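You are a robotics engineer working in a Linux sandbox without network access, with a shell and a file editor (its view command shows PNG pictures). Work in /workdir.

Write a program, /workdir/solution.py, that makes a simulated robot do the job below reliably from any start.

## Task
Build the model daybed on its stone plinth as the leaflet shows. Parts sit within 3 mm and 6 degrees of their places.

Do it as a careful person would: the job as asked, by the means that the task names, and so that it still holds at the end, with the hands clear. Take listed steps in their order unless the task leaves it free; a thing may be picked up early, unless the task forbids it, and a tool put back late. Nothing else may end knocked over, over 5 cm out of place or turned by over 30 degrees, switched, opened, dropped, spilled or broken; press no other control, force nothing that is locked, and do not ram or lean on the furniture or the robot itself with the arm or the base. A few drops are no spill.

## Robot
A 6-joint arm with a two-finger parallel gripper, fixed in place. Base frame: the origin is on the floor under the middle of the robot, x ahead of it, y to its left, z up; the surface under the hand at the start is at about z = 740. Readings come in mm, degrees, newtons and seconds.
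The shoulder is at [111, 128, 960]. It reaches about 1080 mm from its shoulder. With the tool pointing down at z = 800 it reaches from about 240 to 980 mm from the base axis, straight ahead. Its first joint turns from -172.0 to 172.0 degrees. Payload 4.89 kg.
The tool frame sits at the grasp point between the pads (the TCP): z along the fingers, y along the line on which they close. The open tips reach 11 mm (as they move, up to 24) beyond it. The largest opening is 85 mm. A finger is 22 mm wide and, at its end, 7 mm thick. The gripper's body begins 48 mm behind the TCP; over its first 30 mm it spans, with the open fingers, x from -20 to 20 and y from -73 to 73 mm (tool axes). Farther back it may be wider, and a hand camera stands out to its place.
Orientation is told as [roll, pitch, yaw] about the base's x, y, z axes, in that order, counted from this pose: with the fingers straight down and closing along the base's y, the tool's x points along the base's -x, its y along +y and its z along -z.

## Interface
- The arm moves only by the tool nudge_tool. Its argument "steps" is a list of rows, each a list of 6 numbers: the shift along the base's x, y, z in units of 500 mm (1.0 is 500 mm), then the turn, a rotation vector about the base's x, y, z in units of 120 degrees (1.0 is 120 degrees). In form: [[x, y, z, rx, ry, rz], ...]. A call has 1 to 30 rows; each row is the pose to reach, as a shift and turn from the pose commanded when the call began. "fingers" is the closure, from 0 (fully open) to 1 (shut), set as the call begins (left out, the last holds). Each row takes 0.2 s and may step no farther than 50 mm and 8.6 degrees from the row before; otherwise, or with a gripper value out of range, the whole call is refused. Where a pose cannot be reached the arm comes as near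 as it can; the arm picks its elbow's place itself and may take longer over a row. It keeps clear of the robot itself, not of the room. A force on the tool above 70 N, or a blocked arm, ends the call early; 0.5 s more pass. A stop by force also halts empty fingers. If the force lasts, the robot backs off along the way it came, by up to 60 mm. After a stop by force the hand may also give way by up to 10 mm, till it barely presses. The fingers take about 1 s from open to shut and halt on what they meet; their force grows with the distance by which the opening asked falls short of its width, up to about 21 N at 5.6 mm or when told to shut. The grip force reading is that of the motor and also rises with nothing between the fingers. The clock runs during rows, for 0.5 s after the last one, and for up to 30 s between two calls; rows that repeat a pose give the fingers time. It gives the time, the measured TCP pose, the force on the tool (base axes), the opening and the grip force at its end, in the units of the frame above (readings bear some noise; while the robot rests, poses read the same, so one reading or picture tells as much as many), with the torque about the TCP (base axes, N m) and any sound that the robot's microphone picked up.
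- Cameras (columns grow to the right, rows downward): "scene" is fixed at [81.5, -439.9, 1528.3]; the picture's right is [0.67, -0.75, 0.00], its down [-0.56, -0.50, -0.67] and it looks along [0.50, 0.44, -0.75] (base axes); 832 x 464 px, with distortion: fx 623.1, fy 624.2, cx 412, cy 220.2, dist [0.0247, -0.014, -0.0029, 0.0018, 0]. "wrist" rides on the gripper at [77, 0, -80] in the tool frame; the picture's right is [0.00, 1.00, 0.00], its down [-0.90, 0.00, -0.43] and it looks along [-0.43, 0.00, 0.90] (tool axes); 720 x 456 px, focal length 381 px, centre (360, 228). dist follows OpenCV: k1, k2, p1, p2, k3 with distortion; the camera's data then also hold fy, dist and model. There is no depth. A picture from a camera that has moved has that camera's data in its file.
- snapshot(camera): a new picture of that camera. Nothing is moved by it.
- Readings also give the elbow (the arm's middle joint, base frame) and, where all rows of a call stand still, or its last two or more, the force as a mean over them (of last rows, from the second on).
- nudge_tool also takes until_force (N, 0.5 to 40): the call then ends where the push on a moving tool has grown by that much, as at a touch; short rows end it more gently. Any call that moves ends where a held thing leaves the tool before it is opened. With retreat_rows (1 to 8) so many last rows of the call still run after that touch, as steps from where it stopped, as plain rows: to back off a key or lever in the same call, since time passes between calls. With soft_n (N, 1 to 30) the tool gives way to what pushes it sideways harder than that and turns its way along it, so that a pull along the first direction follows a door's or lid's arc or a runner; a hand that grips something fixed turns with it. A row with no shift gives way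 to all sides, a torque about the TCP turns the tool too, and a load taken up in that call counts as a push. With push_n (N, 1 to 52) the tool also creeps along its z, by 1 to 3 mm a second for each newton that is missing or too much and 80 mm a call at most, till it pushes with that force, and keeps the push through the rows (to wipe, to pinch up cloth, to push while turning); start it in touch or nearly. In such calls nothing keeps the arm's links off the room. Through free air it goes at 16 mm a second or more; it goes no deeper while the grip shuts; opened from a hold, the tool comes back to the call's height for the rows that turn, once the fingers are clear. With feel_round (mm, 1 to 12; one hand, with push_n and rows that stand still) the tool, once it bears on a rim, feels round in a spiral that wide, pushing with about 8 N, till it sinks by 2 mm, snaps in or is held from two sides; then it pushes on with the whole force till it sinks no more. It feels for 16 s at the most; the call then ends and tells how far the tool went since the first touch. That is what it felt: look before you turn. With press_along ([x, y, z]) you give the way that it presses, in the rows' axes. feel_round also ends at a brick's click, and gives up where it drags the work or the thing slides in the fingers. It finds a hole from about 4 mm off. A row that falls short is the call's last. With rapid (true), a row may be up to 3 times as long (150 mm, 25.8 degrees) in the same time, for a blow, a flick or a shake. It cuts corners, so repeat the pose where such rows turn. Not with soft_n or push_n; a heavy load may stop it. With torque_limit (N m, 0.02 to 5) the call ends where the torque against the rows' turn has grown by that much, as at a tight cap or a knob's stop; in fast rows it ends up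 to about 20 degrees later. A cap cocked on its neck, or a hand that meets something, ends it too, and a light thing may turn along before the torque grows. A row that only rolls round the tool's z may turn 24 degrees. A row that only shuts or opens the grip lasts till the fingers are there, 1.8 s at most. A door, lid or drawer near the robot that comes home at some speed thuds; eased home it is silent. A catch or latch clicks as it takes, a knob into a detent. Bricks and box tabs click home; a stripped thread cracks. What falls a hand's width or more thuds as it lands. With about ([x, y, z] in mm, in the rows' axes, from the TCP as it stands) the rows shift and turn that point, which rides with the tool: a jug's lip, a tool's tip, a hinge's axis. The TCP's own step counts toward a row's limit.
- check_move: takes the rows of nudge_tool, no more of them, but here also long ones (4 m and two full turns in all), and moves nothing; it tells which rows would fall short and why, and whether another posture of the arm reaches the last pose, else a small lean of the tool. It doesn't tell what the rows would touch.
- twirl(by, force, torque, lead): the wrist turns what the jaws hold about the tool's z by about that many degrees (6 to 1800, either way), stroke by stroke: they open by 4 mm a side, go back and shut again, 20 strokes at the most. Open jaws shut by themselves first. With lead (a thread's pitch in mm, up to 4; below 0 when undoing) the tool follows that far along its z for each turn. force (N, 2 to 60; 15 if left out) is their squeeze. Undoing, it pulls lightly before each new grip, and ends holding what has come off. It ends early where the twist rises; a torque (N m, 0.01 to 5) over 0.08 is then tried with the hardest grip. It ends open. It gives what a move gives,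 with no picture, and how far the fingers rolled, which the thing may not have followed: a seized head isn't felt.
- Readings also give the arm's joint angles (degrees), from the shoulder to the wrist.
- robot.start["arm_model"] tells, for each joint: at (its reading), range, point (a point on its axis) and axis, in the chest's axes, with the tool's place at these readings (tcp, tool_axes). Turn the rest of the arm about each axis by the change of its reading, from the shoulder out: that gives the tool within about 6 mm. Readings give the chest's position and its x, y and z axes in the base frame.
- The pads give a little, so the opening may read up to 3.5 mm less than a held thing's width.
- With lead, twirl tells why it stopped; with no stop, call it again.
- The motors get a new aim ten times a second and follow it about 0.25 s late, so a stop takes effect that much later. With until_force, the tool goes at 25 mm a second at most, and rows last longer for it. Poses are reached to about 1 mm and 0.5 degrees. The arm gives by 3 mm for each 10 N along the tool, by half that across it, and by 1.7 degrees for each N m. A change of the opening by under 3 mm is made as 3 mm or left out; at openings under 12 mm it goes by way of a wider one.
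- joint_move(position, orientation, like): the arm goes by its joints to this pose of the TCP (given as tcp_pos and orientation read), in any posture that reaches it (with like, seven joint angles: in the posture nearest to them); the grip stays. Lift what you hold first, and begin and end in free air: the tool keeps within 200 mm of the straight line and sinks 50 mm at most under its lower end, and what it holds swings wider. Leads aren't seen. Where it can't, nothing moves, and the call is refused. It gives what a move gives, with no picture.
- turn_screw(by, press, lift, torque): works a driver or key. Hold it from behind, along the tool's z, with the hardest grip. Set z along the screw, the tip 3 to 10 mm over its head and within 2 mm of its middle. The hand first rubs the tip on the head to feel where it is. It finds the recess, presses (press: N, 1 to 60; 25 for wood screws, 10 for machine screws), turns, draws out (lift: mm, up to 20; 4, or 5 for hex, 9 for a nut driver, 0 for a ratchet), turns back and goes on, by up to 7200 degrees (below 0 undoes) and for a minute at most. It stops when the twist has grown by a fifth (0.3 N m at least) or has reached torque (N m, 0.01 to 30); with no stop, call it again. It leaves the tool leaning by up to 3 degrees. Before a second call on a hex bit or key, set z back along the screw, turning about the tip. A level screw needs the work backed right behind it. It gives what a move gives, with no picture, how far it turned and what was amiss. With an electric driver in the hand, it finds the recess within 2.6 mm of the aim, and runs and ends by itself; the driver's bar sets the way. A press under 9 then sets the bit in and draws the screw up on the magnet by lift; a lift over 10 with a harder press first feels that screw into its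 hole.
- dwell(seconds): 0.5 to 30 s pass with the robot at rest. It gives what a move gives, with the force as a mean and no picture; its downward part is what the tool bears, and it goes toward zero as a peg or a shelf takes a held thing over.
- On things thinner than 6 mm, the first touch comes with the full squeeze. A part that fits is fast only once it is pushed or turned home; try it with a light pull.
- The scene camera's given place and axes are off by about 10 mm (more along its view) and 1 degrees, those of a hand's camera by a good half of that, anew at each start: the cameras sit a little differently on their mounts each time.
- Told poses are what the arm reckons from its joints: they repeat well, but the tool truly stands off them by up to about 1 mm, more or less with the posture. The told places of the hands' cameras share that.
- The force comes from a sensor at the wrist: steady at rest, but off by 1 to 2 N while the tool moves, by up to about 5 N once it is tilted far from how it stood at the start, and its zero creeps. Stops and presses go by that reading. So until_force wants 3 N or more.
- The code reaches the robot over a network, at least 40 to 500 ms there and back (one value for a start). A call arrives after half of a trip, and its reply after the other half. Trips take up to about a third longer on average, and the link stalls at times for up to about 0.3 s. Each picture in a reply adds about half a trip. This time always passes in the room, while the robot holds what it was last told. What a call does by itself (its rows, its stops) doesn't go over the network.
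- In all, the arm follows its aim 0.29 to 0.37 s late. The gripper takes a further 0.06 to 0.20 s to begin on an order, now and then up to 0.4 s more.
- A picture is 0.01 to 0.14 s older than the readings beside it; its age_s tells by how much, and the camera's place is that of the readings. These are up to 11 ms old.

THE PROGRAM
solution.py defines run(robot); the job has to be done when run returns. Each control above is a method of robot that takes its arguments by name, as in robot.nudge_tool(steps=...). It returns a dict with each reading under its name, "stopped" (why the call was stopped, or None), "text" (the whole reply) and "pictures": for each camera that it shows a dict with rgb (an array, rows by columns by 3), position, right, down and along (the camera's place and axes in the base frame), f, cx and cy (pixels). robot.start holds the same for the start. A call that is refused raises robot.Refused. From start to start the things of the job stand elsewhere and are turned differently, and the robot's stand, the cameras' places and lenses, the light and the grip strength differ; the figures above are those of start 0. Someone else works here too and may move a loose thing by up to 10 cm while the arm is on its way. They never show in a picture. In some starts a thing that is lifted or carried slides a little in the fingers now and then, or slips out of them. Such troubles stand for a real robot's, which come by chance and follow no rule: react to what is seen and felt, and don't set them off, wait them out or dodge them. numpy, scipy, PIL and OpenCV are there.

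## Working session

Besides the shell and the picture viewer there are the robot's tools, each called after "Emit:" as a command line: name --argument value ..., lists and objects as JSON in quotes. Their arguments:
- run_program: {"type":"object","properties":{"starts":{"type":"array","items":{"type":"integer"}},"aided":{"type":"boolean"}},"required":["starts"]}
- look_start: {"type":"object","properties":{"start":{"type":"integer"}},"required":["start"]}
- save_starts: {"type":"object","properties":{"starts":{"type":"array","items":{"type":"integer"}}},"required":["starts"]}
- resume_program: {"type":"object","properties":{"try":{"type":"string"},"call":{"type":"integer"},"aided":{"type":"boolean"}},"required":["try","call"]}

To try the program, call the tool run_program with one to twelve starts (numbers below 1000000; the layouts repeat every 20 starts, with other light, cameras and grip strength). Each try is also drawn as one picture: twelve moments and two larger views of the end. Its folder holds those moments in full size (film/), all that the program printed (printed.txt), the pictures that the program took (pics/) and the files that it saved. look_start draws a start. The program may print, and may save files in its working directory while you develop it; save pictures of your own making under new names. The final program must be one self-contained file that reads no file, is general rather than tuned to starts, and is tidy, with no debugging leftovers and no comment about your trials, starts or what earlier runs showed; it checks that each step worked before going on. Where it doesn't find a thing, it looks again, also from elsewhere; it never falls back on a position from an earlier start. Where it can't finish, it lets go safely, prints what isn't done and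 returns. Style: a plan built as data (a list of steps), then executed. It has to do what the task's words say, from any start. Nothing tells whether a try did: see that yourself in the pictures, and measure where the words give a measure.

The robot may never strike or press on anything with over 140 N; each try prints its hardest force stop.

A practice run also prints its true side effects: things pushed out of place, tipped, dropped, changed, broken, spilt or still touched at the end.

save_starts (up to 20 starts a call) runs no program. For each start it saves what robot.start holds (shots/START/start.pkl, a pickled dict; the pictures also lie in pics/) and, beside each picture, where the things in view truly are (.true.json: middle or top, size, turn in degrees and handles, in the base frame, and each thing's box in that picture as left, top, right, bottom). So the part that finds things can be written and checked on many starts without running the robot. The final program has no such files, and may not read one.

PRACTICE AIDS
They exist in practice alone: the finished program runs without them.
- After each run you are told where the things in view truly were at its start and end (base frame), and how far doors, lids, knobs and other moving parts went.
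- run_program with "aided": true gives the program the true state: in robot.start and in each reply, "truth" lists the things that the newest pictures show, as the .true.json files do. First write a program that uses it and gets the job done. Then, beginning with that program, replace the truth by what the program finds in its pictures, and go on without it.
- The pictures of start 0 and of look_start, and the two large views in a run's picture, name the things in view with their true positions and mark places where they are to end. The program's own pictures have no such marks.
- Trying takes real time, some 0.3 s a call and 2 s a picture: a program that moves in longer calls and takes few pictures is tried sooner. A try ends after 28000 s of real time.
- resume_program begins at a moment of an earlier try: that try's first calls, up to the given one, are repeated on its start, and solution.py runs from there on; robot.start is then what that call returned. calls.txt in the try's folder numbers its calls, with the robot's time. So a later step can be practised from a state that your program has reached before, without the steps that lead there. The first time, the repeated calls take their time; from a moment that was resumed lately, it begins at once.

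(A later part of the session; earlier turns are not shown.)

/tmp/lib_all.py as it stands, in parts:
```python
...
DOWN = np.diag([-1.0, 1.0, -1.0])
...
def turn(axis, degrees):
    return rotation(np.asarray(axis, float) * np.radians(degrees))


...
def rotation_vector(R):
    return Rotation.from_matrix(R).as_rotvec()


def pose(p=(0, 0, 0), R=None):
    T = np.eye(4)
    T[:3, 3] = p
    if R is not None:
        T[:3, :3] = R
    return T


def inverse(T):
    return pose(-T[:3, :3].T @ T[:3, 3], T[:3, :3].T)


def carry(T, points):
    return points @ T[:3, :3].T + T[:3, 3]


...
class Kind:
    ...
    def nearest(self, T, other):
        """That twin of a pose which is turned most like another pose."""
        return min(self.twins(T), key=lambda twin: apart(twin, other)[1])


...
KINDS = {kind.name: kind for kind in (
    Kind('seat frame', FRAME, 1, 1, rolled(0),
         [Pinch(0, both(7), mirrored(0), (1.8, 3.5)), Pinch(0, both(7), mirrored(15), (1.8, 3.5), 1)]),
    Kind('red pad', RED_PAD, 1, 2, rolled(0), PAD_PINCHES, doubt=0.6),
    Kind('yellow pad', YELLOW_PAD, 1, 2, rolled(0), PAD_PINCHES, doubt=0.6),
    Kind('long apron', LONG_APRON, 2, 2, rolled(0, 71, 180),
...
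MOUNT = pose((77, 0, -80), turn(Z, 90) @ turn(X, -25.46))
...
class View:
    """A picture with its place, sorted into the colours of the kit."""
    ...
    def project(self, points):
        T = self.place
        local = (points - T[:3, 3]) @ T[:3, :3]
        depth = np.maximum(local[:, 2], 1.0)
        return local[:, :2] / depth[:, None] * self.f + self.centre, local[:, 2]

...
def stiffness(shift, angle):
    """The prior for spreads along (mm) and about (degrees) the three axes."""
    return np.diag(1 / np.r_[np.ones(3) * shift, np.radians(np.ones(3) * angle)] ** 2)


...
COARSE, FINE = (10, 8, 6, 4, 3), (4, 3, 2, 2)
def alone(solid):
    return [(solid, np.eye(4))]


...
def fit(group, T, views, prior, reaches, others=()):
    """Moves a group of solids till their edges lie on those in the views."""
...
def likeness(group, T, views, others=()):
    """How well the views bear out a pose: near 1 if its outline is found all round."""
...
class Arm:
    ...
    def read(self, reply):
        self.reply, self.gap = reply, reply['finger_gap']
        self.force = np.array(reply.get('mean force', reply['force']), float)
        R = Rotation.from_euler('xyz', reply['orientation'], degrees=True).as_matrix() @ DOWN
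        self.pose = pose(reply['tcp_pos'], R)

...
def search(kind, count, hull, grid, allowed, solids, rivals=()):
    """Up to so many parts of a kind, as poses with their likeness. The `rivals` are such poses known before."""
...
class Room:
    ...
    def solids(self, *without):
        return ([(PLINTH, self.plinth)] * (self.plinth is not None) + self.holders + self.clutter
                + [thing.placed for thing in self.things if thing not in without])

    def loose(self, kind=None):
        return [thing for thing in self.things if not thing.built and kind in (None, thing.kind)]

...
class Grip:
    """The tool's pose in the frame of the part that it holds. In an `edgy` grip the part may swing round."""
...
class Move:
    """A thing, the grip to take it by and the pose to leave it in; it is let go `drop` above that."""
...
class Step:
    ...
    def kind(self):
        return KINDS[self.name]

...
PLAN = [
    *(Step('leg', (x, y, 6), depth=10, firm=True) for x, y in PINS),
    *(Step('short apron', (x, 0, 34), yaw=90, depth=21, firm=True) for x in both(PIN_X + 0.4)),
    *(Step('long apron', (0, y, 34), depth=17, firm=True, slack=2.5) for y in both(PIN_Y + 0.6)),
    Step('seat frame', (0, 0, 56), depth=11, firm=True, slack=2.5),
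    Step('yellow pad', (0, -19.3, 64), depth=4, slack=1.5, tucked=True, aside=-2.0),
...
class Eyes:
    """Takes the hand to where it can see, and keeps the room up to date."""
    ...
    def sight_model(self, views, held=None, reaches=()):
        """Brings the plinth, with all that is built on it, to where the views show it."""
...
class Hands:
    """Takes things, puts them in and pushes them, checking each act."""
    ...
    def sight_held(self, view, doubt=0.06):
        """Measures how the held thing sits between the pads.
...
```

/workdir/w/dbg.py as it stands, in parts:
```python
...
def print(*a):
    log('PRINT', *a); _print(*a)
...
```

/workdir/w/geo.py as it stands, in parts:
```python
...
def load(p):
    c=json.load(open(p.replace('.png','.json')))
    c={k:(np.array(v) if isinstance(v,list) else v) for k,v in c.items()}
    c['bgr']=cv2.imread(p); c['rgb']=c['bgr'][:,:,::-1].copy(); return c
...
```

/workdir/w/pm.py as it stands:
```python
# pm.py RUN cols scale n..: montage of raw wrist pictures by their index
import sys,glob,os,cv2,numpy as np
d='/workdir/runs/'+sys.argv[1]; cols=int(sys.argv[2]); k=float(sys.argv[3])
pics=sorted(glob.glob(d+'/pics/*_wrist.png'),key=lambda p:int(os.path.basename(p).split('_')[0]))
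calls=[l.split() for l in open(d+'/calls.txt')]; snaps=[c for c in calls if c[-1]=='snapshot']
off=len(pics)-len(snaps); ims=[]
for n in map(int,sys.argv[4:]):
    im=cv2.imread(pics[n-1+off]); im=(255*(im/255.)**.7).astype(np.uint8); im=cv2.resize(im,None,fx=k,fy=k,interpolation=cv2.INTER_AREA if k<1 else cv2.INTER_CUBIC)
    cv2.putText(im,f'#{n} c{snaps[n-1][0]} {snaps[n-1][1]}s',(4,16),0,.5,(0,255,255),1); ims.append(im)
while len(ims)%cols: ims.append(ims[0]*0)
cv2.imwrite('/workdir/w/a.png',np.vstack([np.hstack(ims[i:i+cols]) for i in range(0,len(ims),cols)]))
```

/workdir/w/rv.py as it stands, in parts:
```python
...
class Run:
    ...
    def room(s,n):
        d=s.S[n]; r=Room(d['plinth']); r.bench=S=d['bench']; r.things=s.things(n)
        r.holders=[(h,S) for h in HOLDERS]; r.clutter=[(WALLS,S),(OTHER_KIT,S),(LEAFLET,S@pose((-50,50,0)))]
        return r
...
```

View /workdir/w/a.png

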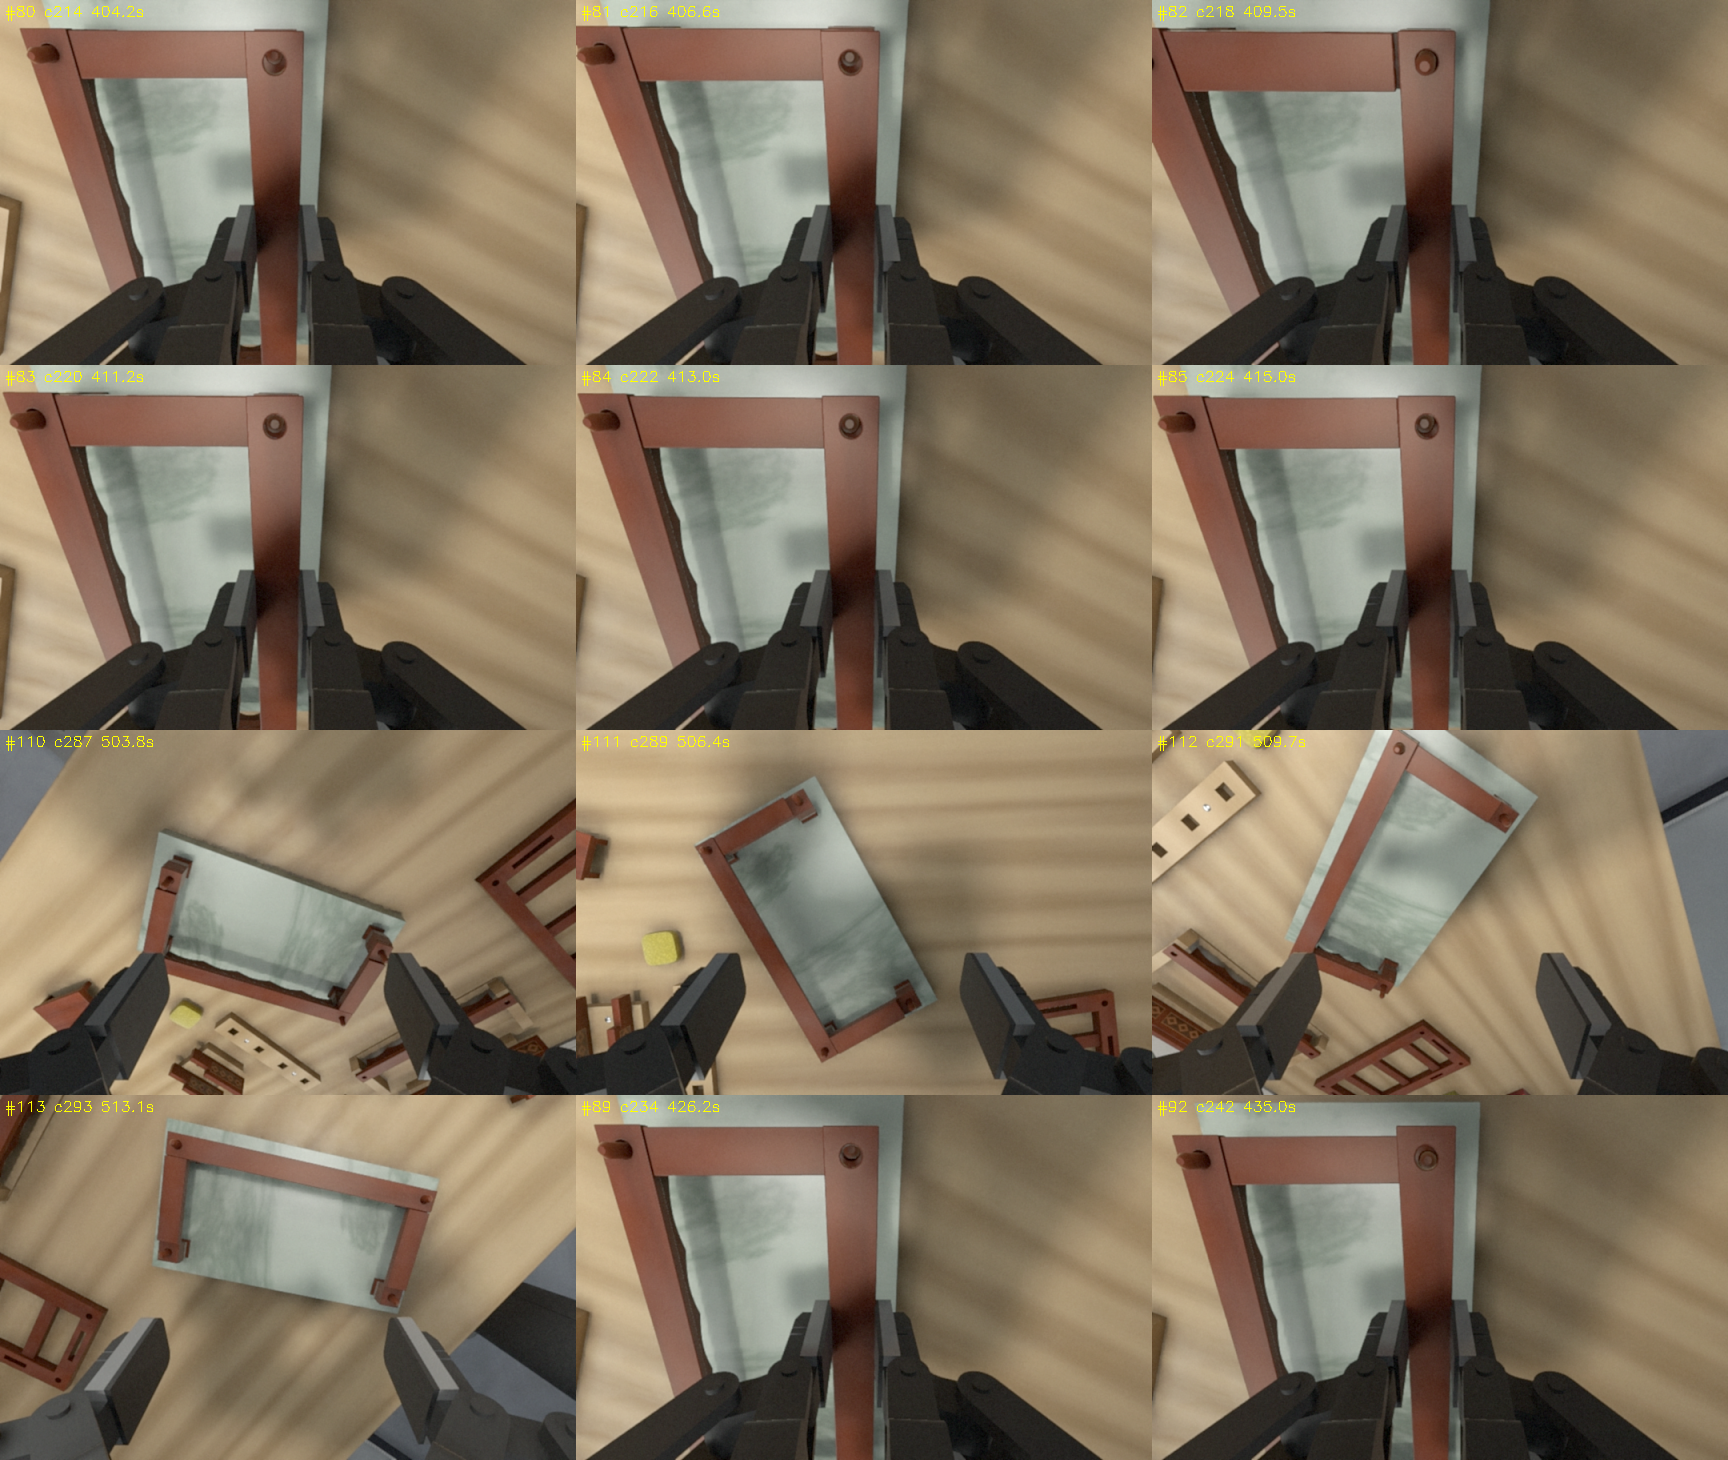

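Emit:
run_program --starts '[201]'

```text
start 201: the program ran to its end; ended at 432 s after 230 calls; force stops 0; side effects: none; picture: runs/058_start201/film.png
truly, at the start (base frame, mm): stone plinth middle [596.0, 139.0, 748.0], turned 26.0 degrees; model leg middle [559.0, 306.0, 770.0], turned -171.0 degrees; model leg middle [860.0, -20.0, 770.0], turned 58.0 degrees; model leg middle [696.0, -210.0, 770.0], turned -64.0 degrees; model leg middle [678.0, -153.0, 770.0], turned -178.0 degrees; short apron middle [916.0, -129.0, 756.0], turned -125.0 degrees; long apron middle [850.0, 183.0, 756.0], turned -90.0 degrees; short apron middle [1035.0, -145.0, 751.0], turned -68.0 degrees; long apron middle [900.0, 183.0, 756.0], turned -90.0 degrees; seat frame middle [805.0, 405.0, 746.0], turned 6.0 degrees; yellow model pad middle [847.0, 529.0, 746.0], turned 0.0 degrees; red model pad middle [745.0, 594.0, 746.0], turned 6.0 degrees; model backrest middle [955.0, 183.0, 764.0], turned -90.0 degrees; model armrest middle [705.0, -66.0, 760.0], turned 0.0 degrees; model armrest middle [705.0, -112.0, 760.0], turned 0.0 degrees; model bolster middle [934.0, -210.0, 747.0], turned -88.0 degrees
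truly, at the end (base frame, mm): stone plinth middle [596.0, 139.0, 748.0], turned 26.0 degrees; model leg middle [709.0, 144.0, 776.0], turned -63.0 degrees; model leg middle [522.0, 53.0, 776.0], turned 26.0 degrees; model leg middle [482.0, 134.0, 776.0], turned 26.0 degrees; model leg middle [669.0, 225.0, 776.0], turned -65.0 degrees; short apron middle [502.0, 93.0, 785.0], turned -64.0 degrees; long apron middle [615.0, 97.0, 785.0], turned 26.0 degrees; short apron middle [689.0, 184.0, 785.0], turned -64.0 degrees; long apron middle [576.0, 180.0, 785.0], turned 26.0 degrees; seat frame middle [805.0, 405.0, 746.0], turned 6.0 degrees; yellow model pad middle [847.0, 529.0, 746.0], turned 0.0 degrees; red model pad middle [745.0, 594.0, 746.0], turned 6.0 degrees; model backrest middle [955.0, 183.0, 764.0], turned -90.0 degrees; model armrest middle [705.0, -66.0, 760.0], turned 0.0 degrees; model armrest middle [705.0, -112.0, 760.0], turned 0.0 degrees; model bolster middle [934.0, -210.0, 747.0], turned -88.0 degrees
```

```bash
cd /workdir; sed -n '/STEP long apron/,$p' runs/058_start201/log.txt | grep -v '!stopped' | cut -c1-190; cat runs/057_start201/pics/002_wrist.json; ls runs/057_start201/pics | head -5; cat > w/raw.py <<'P'
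# Raw(run, ref): views of a run without state.pkl, calibrated as in the dev run ref of the same start
exec(open('/workdir/w/rv.py').read().split("if __name__")[0])
class Raw:
    def __init__(s,name,ref):
        s.R=R=Run(ref); d='/workdir/runs/'+name
        s.pics=sorted(glob.glob(d+'/pics/*_wrist.png'),key=lambda p:int(os.path.basename(p).split('_')[0]))
        off=len(R.pics)-len(R.S)
        s.bias=np.mean([np.array(json.load(open(R.pics[n-1+off][:-3]+'json'))['position'])-R.S[n]['told'][:3,3] for n in range(30,max(R.S))],0); s.off=off
    def view(s,n,gap=85):
        p=s.pics[n-1+s.off]; j=json.load(open(p[:-3]+'json'))
        pic=dict(j,rgb=cv2.imread(p)[:,:,::-1].copy(),position=np.array(j['position'])-s.bias)
        return View(pic,s.R.cam,gap)
P
cat > w/t62.py <<'P'
exec(open('/workdir/w/raw.py').read())
W=Raw('057_start201','058_start201'); R=W.R; room=R.room(max(R.S)); P=room.plinth
for n in range(72,106):
    v=W.view(n,18); T=inverse(P)@v.tool
    print(n,T[:3,3],np.degrees(rotation_vector(T[:3,:3]@(turn(Z,180)@DOWN).T)))
P
python3 w/t62.py
```

```text
 341.1 #070 STEP long apron (0 -45.60 34) from [850. 183. 756.] cost 0.5 w18 tip[40, 0, 11] tilt 0/0 gaps 36/30 drop 0.0
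 350.7 #071     confirm [ 0.23  0.02 -0.07] 0.01 0.80
 356.1 #071     took short -0.12 error [-0.3  -0.03  0.08] gap 18.00 force [-0.36  0.26  0.39]
 357.6 #072     held [-0.06  0.13  1.14  0.02  0.12  0.2 ] 0.76 0.99 0.99
 363.8 #073     held [-0.43  0.01 -0.18  0.    0.31 -0.07] 0.82 0.94 0.94
 363.8 #073     model [-0.4  -0.02 -0.18] 0.21 0.84
 363.8 #073     miss [0.86 0.03 0.69]
 366.0 #074     held [-0.01 -0.    0.02 -0.    0.23  0.  ] 0.95 0.94 0.95
 366.0 #074     model [ 0.02 -0.03 -0.17] 0.02 0.84
 366.0 #074     miss [0.06 0.87 0.41]
 367.9 #075     held [-0.01 -0.    0.01 -0.    0.29 -0.  ] 0.92 0.93 0.97
 367.9 #075     model [-0.09  0.09 -0.07] 0.09 0.85
 367.9 #075     miss [0.89 1.11 0.19]
 370.0 #076     held [-0.   -0.    0.06 -0.    0.31 -0.  ] 0.91 0.91 0.97
 370.0 #076     model [ 0.11 -0.37  0.17] 0.22 0.78
 370.0 #076     miss [0.43 1.11 0.7 ]
 371.9 #077     held [-0.   -0.    0.03 -0.    0.34 -0.  ] 0.91 0.93 0.97
 371.9 #077     model [-0.12  0.27 -0.1 ] 0.20 0.80
 371.9 #077     miss [0.68 0.99 0.86]
 376.4 #077     in short -0.01 force [-1.1  1.   5.3] at [ 0.57 -0.57 -1.15 -0.03  0.02 -0.02]
 379.8 #078     model [-0.22 -0.05 -0.05] 0.06 0.86
 379.8 #078     inspect [-0.06 -0.16 -0.89  0.28 -0.39  0.16] 0.89 0.94
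 379.8 #078 STEP long apron (0 45.60 34) from [900. 183. 756.] cost 0.5 w18 tip[40, 0, 11] tilt 0/0 gaps 36/30 drop 0.0
 384.9 #079     confirm [ 0.38 -0.01 -0.09] 0.03 0.75
 390.1 #079     took short 0.60 error [-0.24  0.22  0.8 ] gap 18.00 force [-0.26  0.22  1.  ]
 391.6 #080     held [-0.01  0.03  1.47  0.    0.89  0.01] 0.87 0.97 0.99
 397.7 #081     held [-0.    0.03  0.19  0.    0.11  0.  ] 0.94 0.94 0.95
 397.7 #081     model [ 0.26 -0.19 -0.02] 0.06 0.86
 397.7 #081     miss [1.03 0.84 0.44]
 399.8 #082     held [0.01 0.03 0.17 0.   0.01 0.  ] 0.90 0.90 0.92
 399.8 #082     model [-0.02 -0.14 -0.04] 0.11 0.83
 399.8 #082     miss [0.52 0.43 0.61]
 402.0 #083     held [ 0.49  0.12 -0.17  0.01  0.15 -0.  ] 0.82 0.97 0.97
 402.0 #083     model [ 0.07  0.18 -0.03] 0.09 0.85
 402.0 #083     miss [1.04 0.77 0.24]
 403.9 #084     held [-0.    0.   -0.04  0.    0.17  0.  ] 0.87 0.86 0.93
 403.9 #084     model [ 0.1  -0.24 -0.02] 0.08 0.84
 403.9 #084     miss [0.58 0.94 0.48]
 405.8 #085     held [ 0.01  0.   -0.05  0.   -0.2   0.  ] 0.87 0.88 0.94
 405.8 #085     model [-0.2   0.09  0.04] 0.09 0.84
 405.8 #085     miss [0.38 0.06 0.68]
 408.9 #085     in short -0.42 force [-0.7  0.3  4.4] at [-0.   -0.08 -1.3  -0.21 -0.05  0.02]
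 412.4 #086     model [-0.05  0.19 -0.03] 0.04 0.85
 412.4 #086     inspect [-0.07 -0.07 -0.39  0.19 -0.24 -0.  ] 0.92 0.94
 427.5 #090     model [ 0.22  0.32 -0.07] 0.03 0.82
 427.5 #090   check armrest [704.99 -66.03 760.  ] [ 0.28 -0.9  -2.05  0.    0.   -0.44] 0.85
 427.5 #090   check cushion [612.54 -27.96 745.6 ] [-0.12  0.36  0.62  0.    0.   -0.85] 0.61
 427.5 #090   missing []
 432.4 #090 END cpu 99.32 rss 291
{"position": [643.7, 121.9, 1183.4], "right": [-0.1863, 0.9825, -0.0009], "down": [0.9729, 0.1847, 0.1393], "along": [0.137, 0.0251, -0.9902], "f": 380.8, "cx": 360.0, "cy": 228.0, "age_s": 0.043}000_scene.json
000_scene.png
000_wrist.json
000_wrist.png
002_wrist.json
72 [-39.7  -45.87 102.69] [ -1.08  -0.43 179.88]
73 [-38.74 -45.45  92.37] [   1.05    0.44 -179.62]
74 [-40.1  -45.18  93.16] [   2.07    0.04 -179.62]
75 [-38.99 -45.86  91.87] [   1.28   -0.27 -179.61]
76 [-38.82 -45.02  92.8 ] [ -0.98  -0.44 179.87]
77 [-40.02 -45.63 128.44] [   1.48    0.04 -179.67]
78 [266.27 -35.2  104.44] [ 0.29  0.07 64.25]
79 [265.48 -34.54 104.17] [-0.27  0.12 64.26]
80 [-38.95  45.66 105.35] [   0.92    0.31 -179.63]
81 [-39.43  45.23  94.98] [   2.78    0.29 -179.6 ]
82 [-39.78  45.28  78.15] [   3.19    0.24 -179.62]
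83 [-40.09  45.33  98.46] [   3.2     0.26 -179.62]
84 [-38.3   45.68  94.57] [  -1.4     0.21 -179.63]
85 [-38.07  45.6   94.44] [  1.44  -0.23 179.88]
86 [-37.95  45.31  78.07] [  1.17  -0.23 179.86]
87 [-37.94  45.41  98.7 ] [  1.84   0.1  179.88]
88 [-36.27  45.76  94.26] [  6.69  -0.4  179.75]
89 [-35.18  45.04  97.37] [  6.68  -0.41 179.77]
90 [-36.49  46.05  92.99] [  -6.39   -0.33 -179.54]
91 [-36.42  45.38  93.8 ] [  6.76  -0.42 179.75]
92 [-38.69  44.81  96.81] [  6.75  -0.42 179.75]
93 [-39.04  46.18  93.4 ] [ -1.09  -0.33 179.91]
94 [-39.44  44.67  93.23] [ -0.32  -0.02 179.93]
95 [-38.48  45.3   92.81] [   0.28    0.03 -179.58]
96 [-39.48  46.28  93.64] [ -2.85  -0.31 179.77]
97 [-39.24  46.5   77.72] [   2.71   -0.13 -179.61]
98 [-39.51  46.14  97.91] [   2.81   -0.12 -179.68]
99 [-38.8   46.22  93.68] [  -1.75    0.29 -179.68]
100 [-38.2   45.3   93.45] [  1.79  -0.33 179.81]
101 [-37.17  45.56  93.28] [  -2.47   -0.08 -179.67]
102 [-38.32  45.16  93.06] [  1.78  -0.25 179.8 ]
103 [-38.36  44.11  77.32] [  1.34  -0.3  179.82]
104 [-38.48  44.4   97.48] [  1.27  -0.25 179.85]
105 [265.12 -35.44 103.64] [-0.32 -0.04 64.55]
```

```bash
cd /workdir; cat > w/t62.py <<'P'
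exec(open('/workdir/w/raw.py').read())
def log(*a): print('     ',*[np.round(x,2) if isinstance(x,float) else x for x in a])
W=Raw('057_start201','058_start201'); R=W.R; room=R.room(81); P=room.plinth
e=Eyes.__new__(Eyes); e.room=room; e.arm=None; e.faintest=.2
h=Hands(e); th=[t for t in room.loose(KINDS['long apron'])][0]
hold0=R.S[80]['held'][1]
h.move=Move(0,th,Grip(inverse(hold0),18,0),None,0,0,0); h.hold=h.seen=hold0; h.clearness=.6
seat=PLAN[7].seat
for n in range(79,105):
    v=W.view(n,18); T=inverse(P)@v.tool
    s=h.sight_held(v,0 if n==79 else .06)
    if n==79: h.clearness=s
    A=KINDS['long apron'].nearest(T@h.hold,seat)
    ends=carry(A,np.array([[-104,0,17],[104,0,17]]))-carry(seat,np.array([[-104,0,17],[104,0,17]]))
    print(n,'tool',T[:3,3],'pitch %.2f'%np.degrees(np.arcsin(T[2,0])),'ends',*ends)
P
python3 w/t62.py
```

```text
          held [0.66 0.13 3.75 0.01 0.41 0.05] 0.45 0.95 0.95
79 tool [265.56 -34.89 104.08] pitch -0.23 ends [ 307.14 -209.92   29.68] [189.74 -22.69  30.34]
          held [-0.01  0.    0.18  0.    1.62  0.  ] 0.88 0.92 0.93
80 tool [-38.82  45.51 105.26] pitch -0.59 ends [ 1.08 -0.19 32.77] [ 1.02  0.83 27.51]
          held [-0.01  0.01 -0.19  0.   -0.07  0.  ] 0.94 0.95 0.94
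81 tool [-39.29  45.09  94.88] pitch -1.77 ends [ 1.07 -0.64 21.07] [ 1.07  0.44 20.13]
          held [ 0.    0.01 -0.51  0.   -3.75  0.01] 0.74 0.9 0.97
82 tool [-39.65  45.13  78.05] pitch -2.04 ends [ 0.87 -0.54  0.22] [ 0.42  0.37 13.91]
          held [-0.    0.    0.03 -0.    0.81  0.  ] 0.9 0.94 0.95
83 tool [-39.96  45.19  98.36] pitch -2.04 ends [ 0.54 -0.48 21.4 ] [ 0.26  0.43 32.16]
          held [ 0.   -0.   -0.28 -0.   -0.26  0.  ] 0.98 0.98 0.98
84 tool [-38.16  45.54  94.48] pitch 0.89 ends [ 1.09 -0.17 20.8 ] [ 1.09  0.8  20.91]
          held [-0.    0.   -0.03  0.   -0.92  0.  ] 0.94 0.95 0.97
85 tool [-37.94  45.46  94.34] pitch 0.92 ends [ 1.31  0.3  20.7 ] [ 1.31 -0.48 20.71]
          held [-0.01  0.   -0.65  0.   -3.1   0.  ] 0.81 0.95 0.96
86 tool [-37.82  45.17  77.97] pitch 0.74 ends [1.51 0.04 1.28] [ 1.17 -0.82 13.22]
          held [-0.01 -0.01  0.15 -0.    0.29 -0.  ] 0.95 0.96 0.96
87 tool [-37.81  45.26  98.6 ] pitch 1.17 ends [ 1.33  0.02 22.4 ] [ 1.07 -0.73 32.79]
          held [-0.01 -0.01  0.3  -0.   -0.16 -0.  ] 0.94 0.94 0.95
88 tool [-36.14  45.61  94.16] pitch 4.26 ends [ 1.74  0.53 21.49] [ 1.74 -0.33 20.67]
          held [-0.01 -0.01  0.35 -0.    0.6  -0.  ] 0.94 0.96 0.97
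89 tool [-35.04  44.9   97.27] pitch 4.25 ends [ 2.84 -0.21 24.59] [ 2.84 -1.   23.8 ]
          held [-0.01 -0.01  0.22 -0.    0.54 -0.  ] 0.96 0.97 0.98
90 tool [-36.36  45.91  92.89] pitch 4.08 ends [ 1.59  0.08 20.01] [ 1.59  1.02 19.86]
          held [-0.01 -0.01  0.3  -0.    0.56 -0.  ] 0.95 0.96 0.97
91 tool [-36.29  45.24  93.71] pitch 4.31 ends [ 1.57  0.14 21.09] [ 1.57 -0.67 20.1 ]
          held [ 0.02 -0.   -0.19 -0.    4.19 -0.  ] 0.68 0.97 0.99
92 tool [-38.56  44.66  96.71] pitch 4.30 ends [-0.34 -0.45 28.99] [-0.97 -1.21 12.76]
          held [0.01 0.   0.4  0.   0.14 0.  ] 0.94 0.94 0.97
93 tool [-38.91  46.04  93.3 ] pitch -0.69 ends [ 1.02  0.87 19.91] [ 1.01  0.22 21.8 ]
          held [ 0.01 -0.    0.3  -0.    0.72 -0.  ] 0.93 0.93 0.97
94 tool [-39.31  44.53  93.14] pitch -0.20 ends [ 0.43 -0.73 20.3 ] [ 0.43 -1.33 20.4 ]
          held [-0.01 -0.    0.4  -0.    1.51  0.  ] 0.88 0.96 0.97
95 tool [-38.35  45.16  92.71] pitch -0.18 ends [ 1.48 -0.64 21.2 ] [ 1.4   0.52 15.72]
          held [-0.    0.    0.15  0.   -0.41  0.  ] 0.96 0.96 0.95
96 tool [-39.34  46.14  93.55] pitch -1.82 ends [ 1.1   1.1  20.21] [ 1.09  0.   20.67]
          held [-0.    0.   -0.37  0.   -3.18  0.  ] 0.74 0.9 0.95
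97 tool [-39.11  46.36  77.62] pitch -1.73 ends [1.28 0.58 1.17] [ 0.95  1.57 12.91]
          held [-0.01 -0.    0.13  0.    0.37 -0.  ] 0.91 0.93 0.95
98 tool [-39.38  46.    97.81] pitch -1.79 ends [ 1.04  0.29 21.58] [ 0.77  1.03 32.2 ]
          held [ 0.   -0.   -0.16 -0.   -0.52 -0.  ] 0.98 0.97 0.97
99 tool [-38.66  46.08  93.58] pitch 1.11 ends [ 0.55  0.46 20.6 ] [ 0.55  1.24 20.69]
          held [ 0.   -0.01 -0.18 -0.   -0.46 -0.  ] 0.98 0.97 0.97
100 tool [-38.07  45.15  93.35] pitch 1.14 ends [ 1.14  0.1  20.4 ] [ 1.14 -0.91 20.39]
          held [ 0.  -0.  -0.2 -0.  -0.5 -0. ] 0.98 0.97 0.97
101 tool [-37.03  45.41  93.18] pitch 1.57 ends [ 2.01 -0.3  20.72] [ 2.    0.48 19.13]
          held [ 0.   -0.   -0.21 -0.   -0.5  -0.  ] 0.97 0.96 0.96
102 tool [-38.19  45.02  92.96] pitch 1.13 ends [ 1.02 -0.04 20.  ] [ 1.02 -1.1  20.02]
          held [-0.01  0.01 -0.69  0.   -2.48  0.  ] 0.88 0.94 0.96
103 tool [-38.23  43.96  77.23] pitch 0.85 ends [ 1.07 -1.09  1.84] [ 0.82 -2.12 11.92]
          held [-0.01 -0.01  0.19 -0.   -0.19 -0.01] 0.94 0.94 0.96
104 tool [-38.35  44.26  97.38] pitch 0.81 ends [ 0.96 -0.84 21.94] [ 0.71 -1.76 32.18]
```

```bash
cd /workdir; cat > w/t63.py <<'P'
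import glob,re,collections
C=collections.defaultdict(list)
for f in sorted(glob.glob('/workdir/runs/0[2-9]*/log.txt')):
    cur=None
    for l in open(f):
        m=re.search(r'STEP (.*?) \((.*?)\)',l)
        if m: cur=[]; C[m[1]].append((f.split('/')[-2],m[2],cur))
        elif cur is not None:
            m=re.search(r' in short (\S+)',l)
            if m: cur.append(float(m[1]))
            m=re.search(r' pressed (\S+)',l)
            if m: cur.append('p'+m[1])
            if 'PRINT' in l: cur.append(l.split('PRINT')[1].strip()[14:])
for k in ('leg','short apron','long apron','seat frame'):
    L=[r for r in C[k] if r[2] and isinstance(r[2][0],float)]
    bad=[r for r in L if r[2][0]>2.5]
    print(k,len(L),len(bad))
    for r in bad: print('   ',*r)
P
python3 w/t63.py
```

```text
leg 593 19
    020_start21 -104.00 -45.00 6 [2.63, 'p0.81']
    021_start12 104.00 -45.00 6 [2.69, 'p-0.10']
    026_start35 104.00 45.00 6 [7.89, -0.33]
    027_start50 -104.00 45.00 6 [7.31, 9.31, -1.41]
    028_start50 -104.00 45.00 6 [9.48, 9.52, 0.8]
    028_start52 -104.00 -45.00 6 [2.76, 'p0.24']
    029_start74 -104.00 45.00 6 [2.55, 'p0.16']
    030_start107 -104.00 -45.00 6 [2.52, 'p0.81']
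    030_start109 -104.00 45.00 6 [10.42, 2.89, 'p0.59']
    031_start110 -104.00 45.00 6 [2.63, 'p0.77']
    031_start115 -104.00 45.00 6 [8.13, -0.5]
    032_start122 -104.00 45.00 6 [9.42, 2.66, 'p-0.46']
    033_start134 104.00 45.00 6 [9.15, 9.52, 9.86, 0.8]
    039_start127 -104.00 -45.00 6 [2.94, 'p0.02']
    039_start131 104.00 -45.00 6 [2.57, 'p0.11']
    048_start165 -104.00 -45.00 6 [2.6, 'p0.67']
    048_start169 -104.00 45.00 6 [2.56, 'p0.56']
    050_start178 104.00 -45.00 6 [2.74, 'p-1.15']
    055_start189 104.00 -45.00 6 [2.55, 'p0.56']
short apron 294 4
    027_start43 -104.40 0 34 [2.53, 'p0.29']
    027_start45 104.40 0 34 [5.25, 'the short apron is not in the fingers']
    028_start52 -104.40 0 34 [2.65, 'p0.25']
    048_start164 104.40 0 34 [2.53, 'p0.99']
long apron 314 28
    028_start54 0 45.60 34 [3.55, -0.83]
    028_start60 0 -45.60 34 [16.44, 16.21, 16.14, 15.94, 16.02, 16.26, 'the long apron does not go in']
    028_start60 0 45.60 34 [16.59, 16.39, 16.55, 16.58, 16.54, 17.09, 'the long apron does not go in']
    030_start107 0 -45.60 34 [4.13, 0.46]
    030_start109 0 45.60 34 [9.68, -0.47]
    031_start111 0 -45.60 34 [4.88, -0.01]
    048_start169 0 -45.60 34 [3.84, -0.52]
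    048_start170 0 45.60 34 [7.64, 16.78, 'the plinth is not where it was']
    048_start170 0 45.60 34 [16.41, 16.33, 'the plinth is not where it was']
    048_start170 0 45.60 34 [7.71, 12.91, 10.92, 5.61, 9.88, 8.77, 'the long apron does not go in']
    048_start170 0 45.60 34 [12.42, 5.84, 12.92, 10.65, 6.09, 11.96, 'the long apron does not go in']
    048_start170 0 45.60 34 [7.72, 11.28, 11.1, 5.68, 7.42, 8.04, 'the long apron does not go in']
    048_start170 0 45.60 34 [6.94, 7.41, 12.87, 11.0, 6.44, 12.86, 'the long apron does not go in']
    048_start170 0 45.60 34 [7.55, 8.4, 13.54, 15.8, 13.35, 10.62, 'the long apron does not go in']
    048_start178 0 45.60 34 [7.73, 14.43, 8.16, 11.11, 10.66, 10.45, 'the long apron does not go in']
    048_start178 0 45.60 34 [21.89, 19.99, 20.03, 21.18, 14.8, 19.27, 'the long apron does not go in']
    048_start178 0 45.60 34 [18.73, 18.87, 19.14, 19.13, 14.14, 19.03, 'the long apron does not go in']
    048_start178 0 45.60 34 [18.7, 18.47, 18.93, 18.88, 14.37, 19.28, 'the long apron does not go in']
    048_start178 0 45.60 34 [18.82, 18.19, 18.36, 18.98, 13.96, 19.37, 'the long apron does not go in']
    048_start178 0 45.60 34 [14.32, 18.96, 19.17, 19.0, 14.73, 18.87, 'the long apron does not go in']
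    048_start178 0 45.60 34 [18.98, 18.89, 20.08, 19.02, 18.51, 19.1, 'the long apron does not go in']
    048_start178 0 45.60 34 [18.87, 18.91, 18.6, 18.73, 18.57, 18.97, 'the long apron does not go in']
    048_start178 0 45.60 34 [18.99, 18.91, 18.85, 18.93, 13.96, 18.77, 'the long apron does not go in']
    048_start178 0 45.60 34 [18.52, 18.65, 19.08, 19.21, 18.16, 18.64, 'the long apron does not go in']
    048_start178 0 45.60 34 [18.83, 18.69, 18.93, 18.46, 18.42, 19.05, 'the long apron does not go in']
    048_start178 0 45.60 34 [18.33, 18.76, 18.43, 19.33, 14.09, 19.16, 'the long apron does not go in']
    048_start178 0 45.60 34 [18.67, 18.34, 18.27, 18.61, 18.59, 18.75, 'the long apron does not go in']
    048_start178 0 45.60 34 [18.2, 18.53, 19.83, 18.6, 18.49, 18.53, 'the long apron does not go in', ' long apron does not go in. Not put in: long apron, seat frame, yellow pad, red pad, bolster, bolster, low table, cushion, cushion, backrest, armrest, armrest']
seat frame 142 5
    024_start2 0 0 56 [2.88, 0.98]
    033_start132 0 0 56 [2.51, 2.12, 'p0.67']
    052_start169 0 0 56 [6.24, 0.18]
    052_start185 0 0 56 [2.71, 0.39]
    055_start194 0 0 56 [3.12, 1.42]
```

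```bash
cd /workdir; cat > w/t64.py <<'P'
exec(open('/workdir/w/raw.py').read())
def log(*a): pass
W=Raw('057_start201','058_start201'); R=W.R; room=R.room(80)
e=Eyes.__new__(Eyes); e.room=room; e.arm=None; e.faintest=.2
snaps=[l.split() for l in open('/workdir/runs/057_start201/calls.txt') if 'snapshot' in l]
far=[n for n in range(106,400) if 200<np.linalg.norm((inverse(room.plinth)@W.view(n).told)[:3,3]) and np.linalg.norm(W.view(n).project(room.plinth[None,:3,3])[0][0]-(360,228))<130]
print(far)
for sel in (far[:4],far[4:8],far[8:12],far[:16]):
    views=[W.view(n) for n in sel]
    e.sight_model(views); P=room.plinth
    for t in room.things:
        if t.built:
            seat=t.kind.nearest(P@t.built.seat,t.pose)
            T=fit(alone(t.kind.solid),seat,views,stiffness(2,2),FINE+(2,2),room.solids(t))
            pts=np.array([[0,0,8],[0,0,60]]) if t.kind.name=='leg' else np.array([[-45,0,17],[45,0,17]]) if 'short' in t.kind.name else np.array([[-104,0,17],[104,0,17]])
            print(t.kind.name,*carry(inverse(P)@T,pts),round(likeness(alone(t.kind.solid),T,views,room.solids(t)),2))
    print()
P
python3 w/t64.py
```

```text
[110, 111, 112, 113, 116, 117, 118, 119, 120, 121, 122, 123, 124, 125, 126, 127, 128, 129, 130, 131, 132, 133, 134, 135, 136, 137, 138, 139, 140, 141, 147, 148, 149, 150, 153, 154, 155, 156, 157, 158, 159, 160, 161, 162, 163, 164, 165, 166, 167, 168, 169, 170, 171, 172, 173, 174, 175, 176, 177, 178, 184, 185, 186, 187, 190, 191, 192, 193, 194, 195, 196, 197, 198, 199, 200, 201, 202, 203, 204, 205, 206, 207, 208, 209, 210, 211, 212, 213, 214, 215, 216, 222, 223, 224, 225, 228, 229, 230, 231, 232, 233, 234, 235, 236, 237, 238, 239, 240, 241, 242, 243, 244, 245, 246, 247, 248, 249, 250, 251, 252, 258, 259, 260, 261, 264, 265, 266, 267, 268, 269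, 270, 271, 272, 273, 274, 275, 276, 277, 278, 279, 280, 281, 282, 283, 284, 285, 286, 287, 293, 294, 295, 296, 299, 300, 301, 302, 303, 304, 305, 306, 307, 308, 309, 310, 311, 312, 313, 314, 315, 316, 317, 318, 319, 320, 321, 322, 323, 324, 325, 326, 332, 333, 334, 335, 338, 339, 340, 341, 342, 343, 344, 345, 346, 347, 348, 349, 350, 351, 352, 353, 354, 355, 356, 357, 358, 359, 360, 361, 362, 368, 369, 370, 371, 374, 375, 376, 377, 378, 379, 380, 381, 382, 383, 384, 385, 386, 387, 388, 389, 390, 391, 392, 393, 394, 395, 396, 397, 398, 399]
long apron [103.83 -45.52  50.65] [-104.17  -45.41   50.63] 0.87
short apron [104.88 -45.9   50.29] [103.57  44.09  51.14] 0.81
short apron [-103.6   -45.5    50.74] [-103.82   44.5    51.08] 0.83
leg [-104.11  -45.38   14.41] [-103.93  -45.63   66.41] 0.54
leg [104.29 -45.08  13.81] [103.82 -44.99  65.81] 0.62
leg [-104.05   44.88   14.51] [-103.4    44.43   66.5 ] 0.61
leg [104.08  44.75  13.94] [103.49  44.71  65.93] 0.71

long apron [103.53 -45.9   49.71] [-104.47  -47.16   49.55] 0.63
short apron [103.7  -46.22  50.6 ] [104.65  43.77  51.67] 0.09
short apron [-104.11  -43.9    54.33] [-104.52   46.01   50.42] 0.73
leg [-104.16  -44.08   17.8 ] [-104.46  -43.72   69.8 ] 0.81
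leg [103.6  -45.15  13.5 ] [103.34 -44.72  65.5 ] -0.39
leg [-104.68   44.71   14.13] [-104.7    44.48   66.13] 0.81
leg [103.55  49.22  13.55] [103.24  46.56  65.48] 0.28

long apron [103.31 -44.48  51.16] [-104.68  -45.66   51.55] 0.59
short apron [103.54 -46.83  50.73] [104.59  43.16  51.46] 0.1
short apron [-104.48  -44.66   53.32] [-104.25   45.29   50.23] 0.65
leg [-103.92  -44.94   15.08] [-104.36  -45.97   67.07] 0.63
leg [103.3  -44.91  13.33] [103.13 -45.25  65.33] -0.34
leg [-105.04   44.73   14.95] [-105.23   44.61   66.95] 0.68
leg [103.84  41.7   14.15] [103.82  41.05  66.15] -0.01

long apron [102.98 -45.21  51.93] [-105.02  -45.06   51.87] 0.69
short apron [103.31 -46.    52.34] [102.44  44.    52.66] 0.48
short apron [-104.22  -45.58   50.62] [-104.43   44.41   52.23] 0.65
leg [-104.36  -44.71   15.19] [-104.69  -45.51   67.18] 0.6
leg [103.72 -45.07  13.1 ] [104.09 -46.53  65.08] -0.19
leg [-104.58   44.81   14.56] [-104.62   45.08   66.56] 0.65
leg [103.    45.86  14.95] [102.18  44.53  66.93] 0.01
```

```bash
cd /workdir; cat > w/t65.py <<'P'
exec(open('/workdir/w/raw.py').read())
W=Raw('057_start201','058_start201'); R=W.R; room=R.room(80); P=room.plinth
N=len(W.pics)-W.off; print(N)
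out=[]
for n in range(500,N+1):
    j=json.load(open(W.pics[n-1+W.off][:-3]+'json')); A=np.array([j['right'],j['down'],j['along']]).T
    T=inverse(P)@pose(np.array(j['position'])-W.bias,A)@inverse(MOUNT)
    out.append(f'{n}:{T[:3,3].round().astype(int).tolist()}'.replace(' ',''))
print(' '.join(out))
P
python3 w/t65.py
```

```text
620
500:[-38,45,95] 501:[-38,45,78] 502:[-38,45,98] 503:[-36,45,93] 504:[-37,45,92] 505:[-36,46,93] 506:[-37,45,93] 507:[-34,45,97] 508:[-37,46,93] 509:[-37,46,93] 510:[-36,45,92] 511:[-36,46,93] 512:[-39,45,97] 513:[-39,45,94] 514:[-39,45,93] 515:[-39,46,94] 516:[-38,45,93] 517:[-39,46,78] 518:[-39,47,97] 519:[-37,46,93] 520:[-38,45,93] 521:[-37,45,93] 522:[-37,44,78] 523:[-37,44,97] 524:[265,-35,105] 525:[230,-13,213] 526:[242,-68,224] 527:[188,-101,212] 528:[249,-84,223] 529:[-2,59,221] 530:[22,42,220] 531:[-6,34,222] 532:[-71,57,208] 533:[265,-34,104] 534:[266,-35,105] 535:[-39,45,105] 536:[-38,46,94] 537:[-40,46,94] 538:[-39,46,94] 539:[-39,45,94] 540:[-40,45,79] 541:[-39,45,98] 542:[-38,45,94] 543:[-38,45,78] 544:[-37,46,97] 545:[-36,46,93] 546:[-37,45,92] 547:[-37,46,92] 548:[-37,45,93] 549:[-35,45,97] 550:[-37,45,92] 551:[-38,45,92] 552:[-37,46,92] 553:[-37,44,92] 554:[-39,46,96] 555:[-40,46,94] 556:[-39,44,92] 557:[-39,46,93] 558:[-39,45,93] 559:[-40,46,78] 560:[-40,46,97] 561:[-38,46,93] 562:[-38,46,92] 563:[-38,45,93] 564:[-38,46,94] 565:[-38,45,81] 566:[12,77,240] 567:[-47,91,230] 568:[20,55,242] 569:[-1,-2,237] 570:[-40,59,139] 571:[-40,50,140] 572:[-40,46,105] 573:[-38,45,94] 574:[-38,45,78] 575:[-39,45,98] 576:[-37,46,93] 577:[-37,46,94] 578:[-37,46,92] 579:[-37,45,93] 580:[-37,45,77] 581:[-37,45,96] 582:[-36,46,92] 583:[-34,46,96] 584:[-36,46,92] 585:[-36,46,92] 586:[-37,45,92] 587:[-36,45,91] 588:[-38,46,96] 589:[-39,46,93]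 590:[-38,45,92] 591:[-38,46,92] 592:[-38,45,93] 593:[-38,46,77] 594:[-39,46,96] 595:[-37,46,92] 596:[-36,45,91] 597:[-37,45,92] 598:[-37,46,92] 599:[-37,44,80] 600:[-21,101,233] 601:[20,35,241] 602:[-55,10,231] 603:[4,32,243] 604:[-41,61,135] 605:[-40,49,136] 606:[-39,46,100] 607:[-40,59,135] 608:[-1,60,256] 609:[23,44,256] 610:[-5,36,258] 611:[-72,58,243] 612:[-7,10,276] 613:[-11,-6,275] 614:[2,134,87] 615:[2,134,88] 616:[41,269,89] 617:[42,289,213] 618:[-18,283,204] 619:[57,271,213] 620:[55,211,209]
```

```bash
cd /workdir; python3 w/pm.py 057_start201 3 0.8 565 566 567 569 599 600 602 604 606 607 609 611
```

```text
(no output)
```

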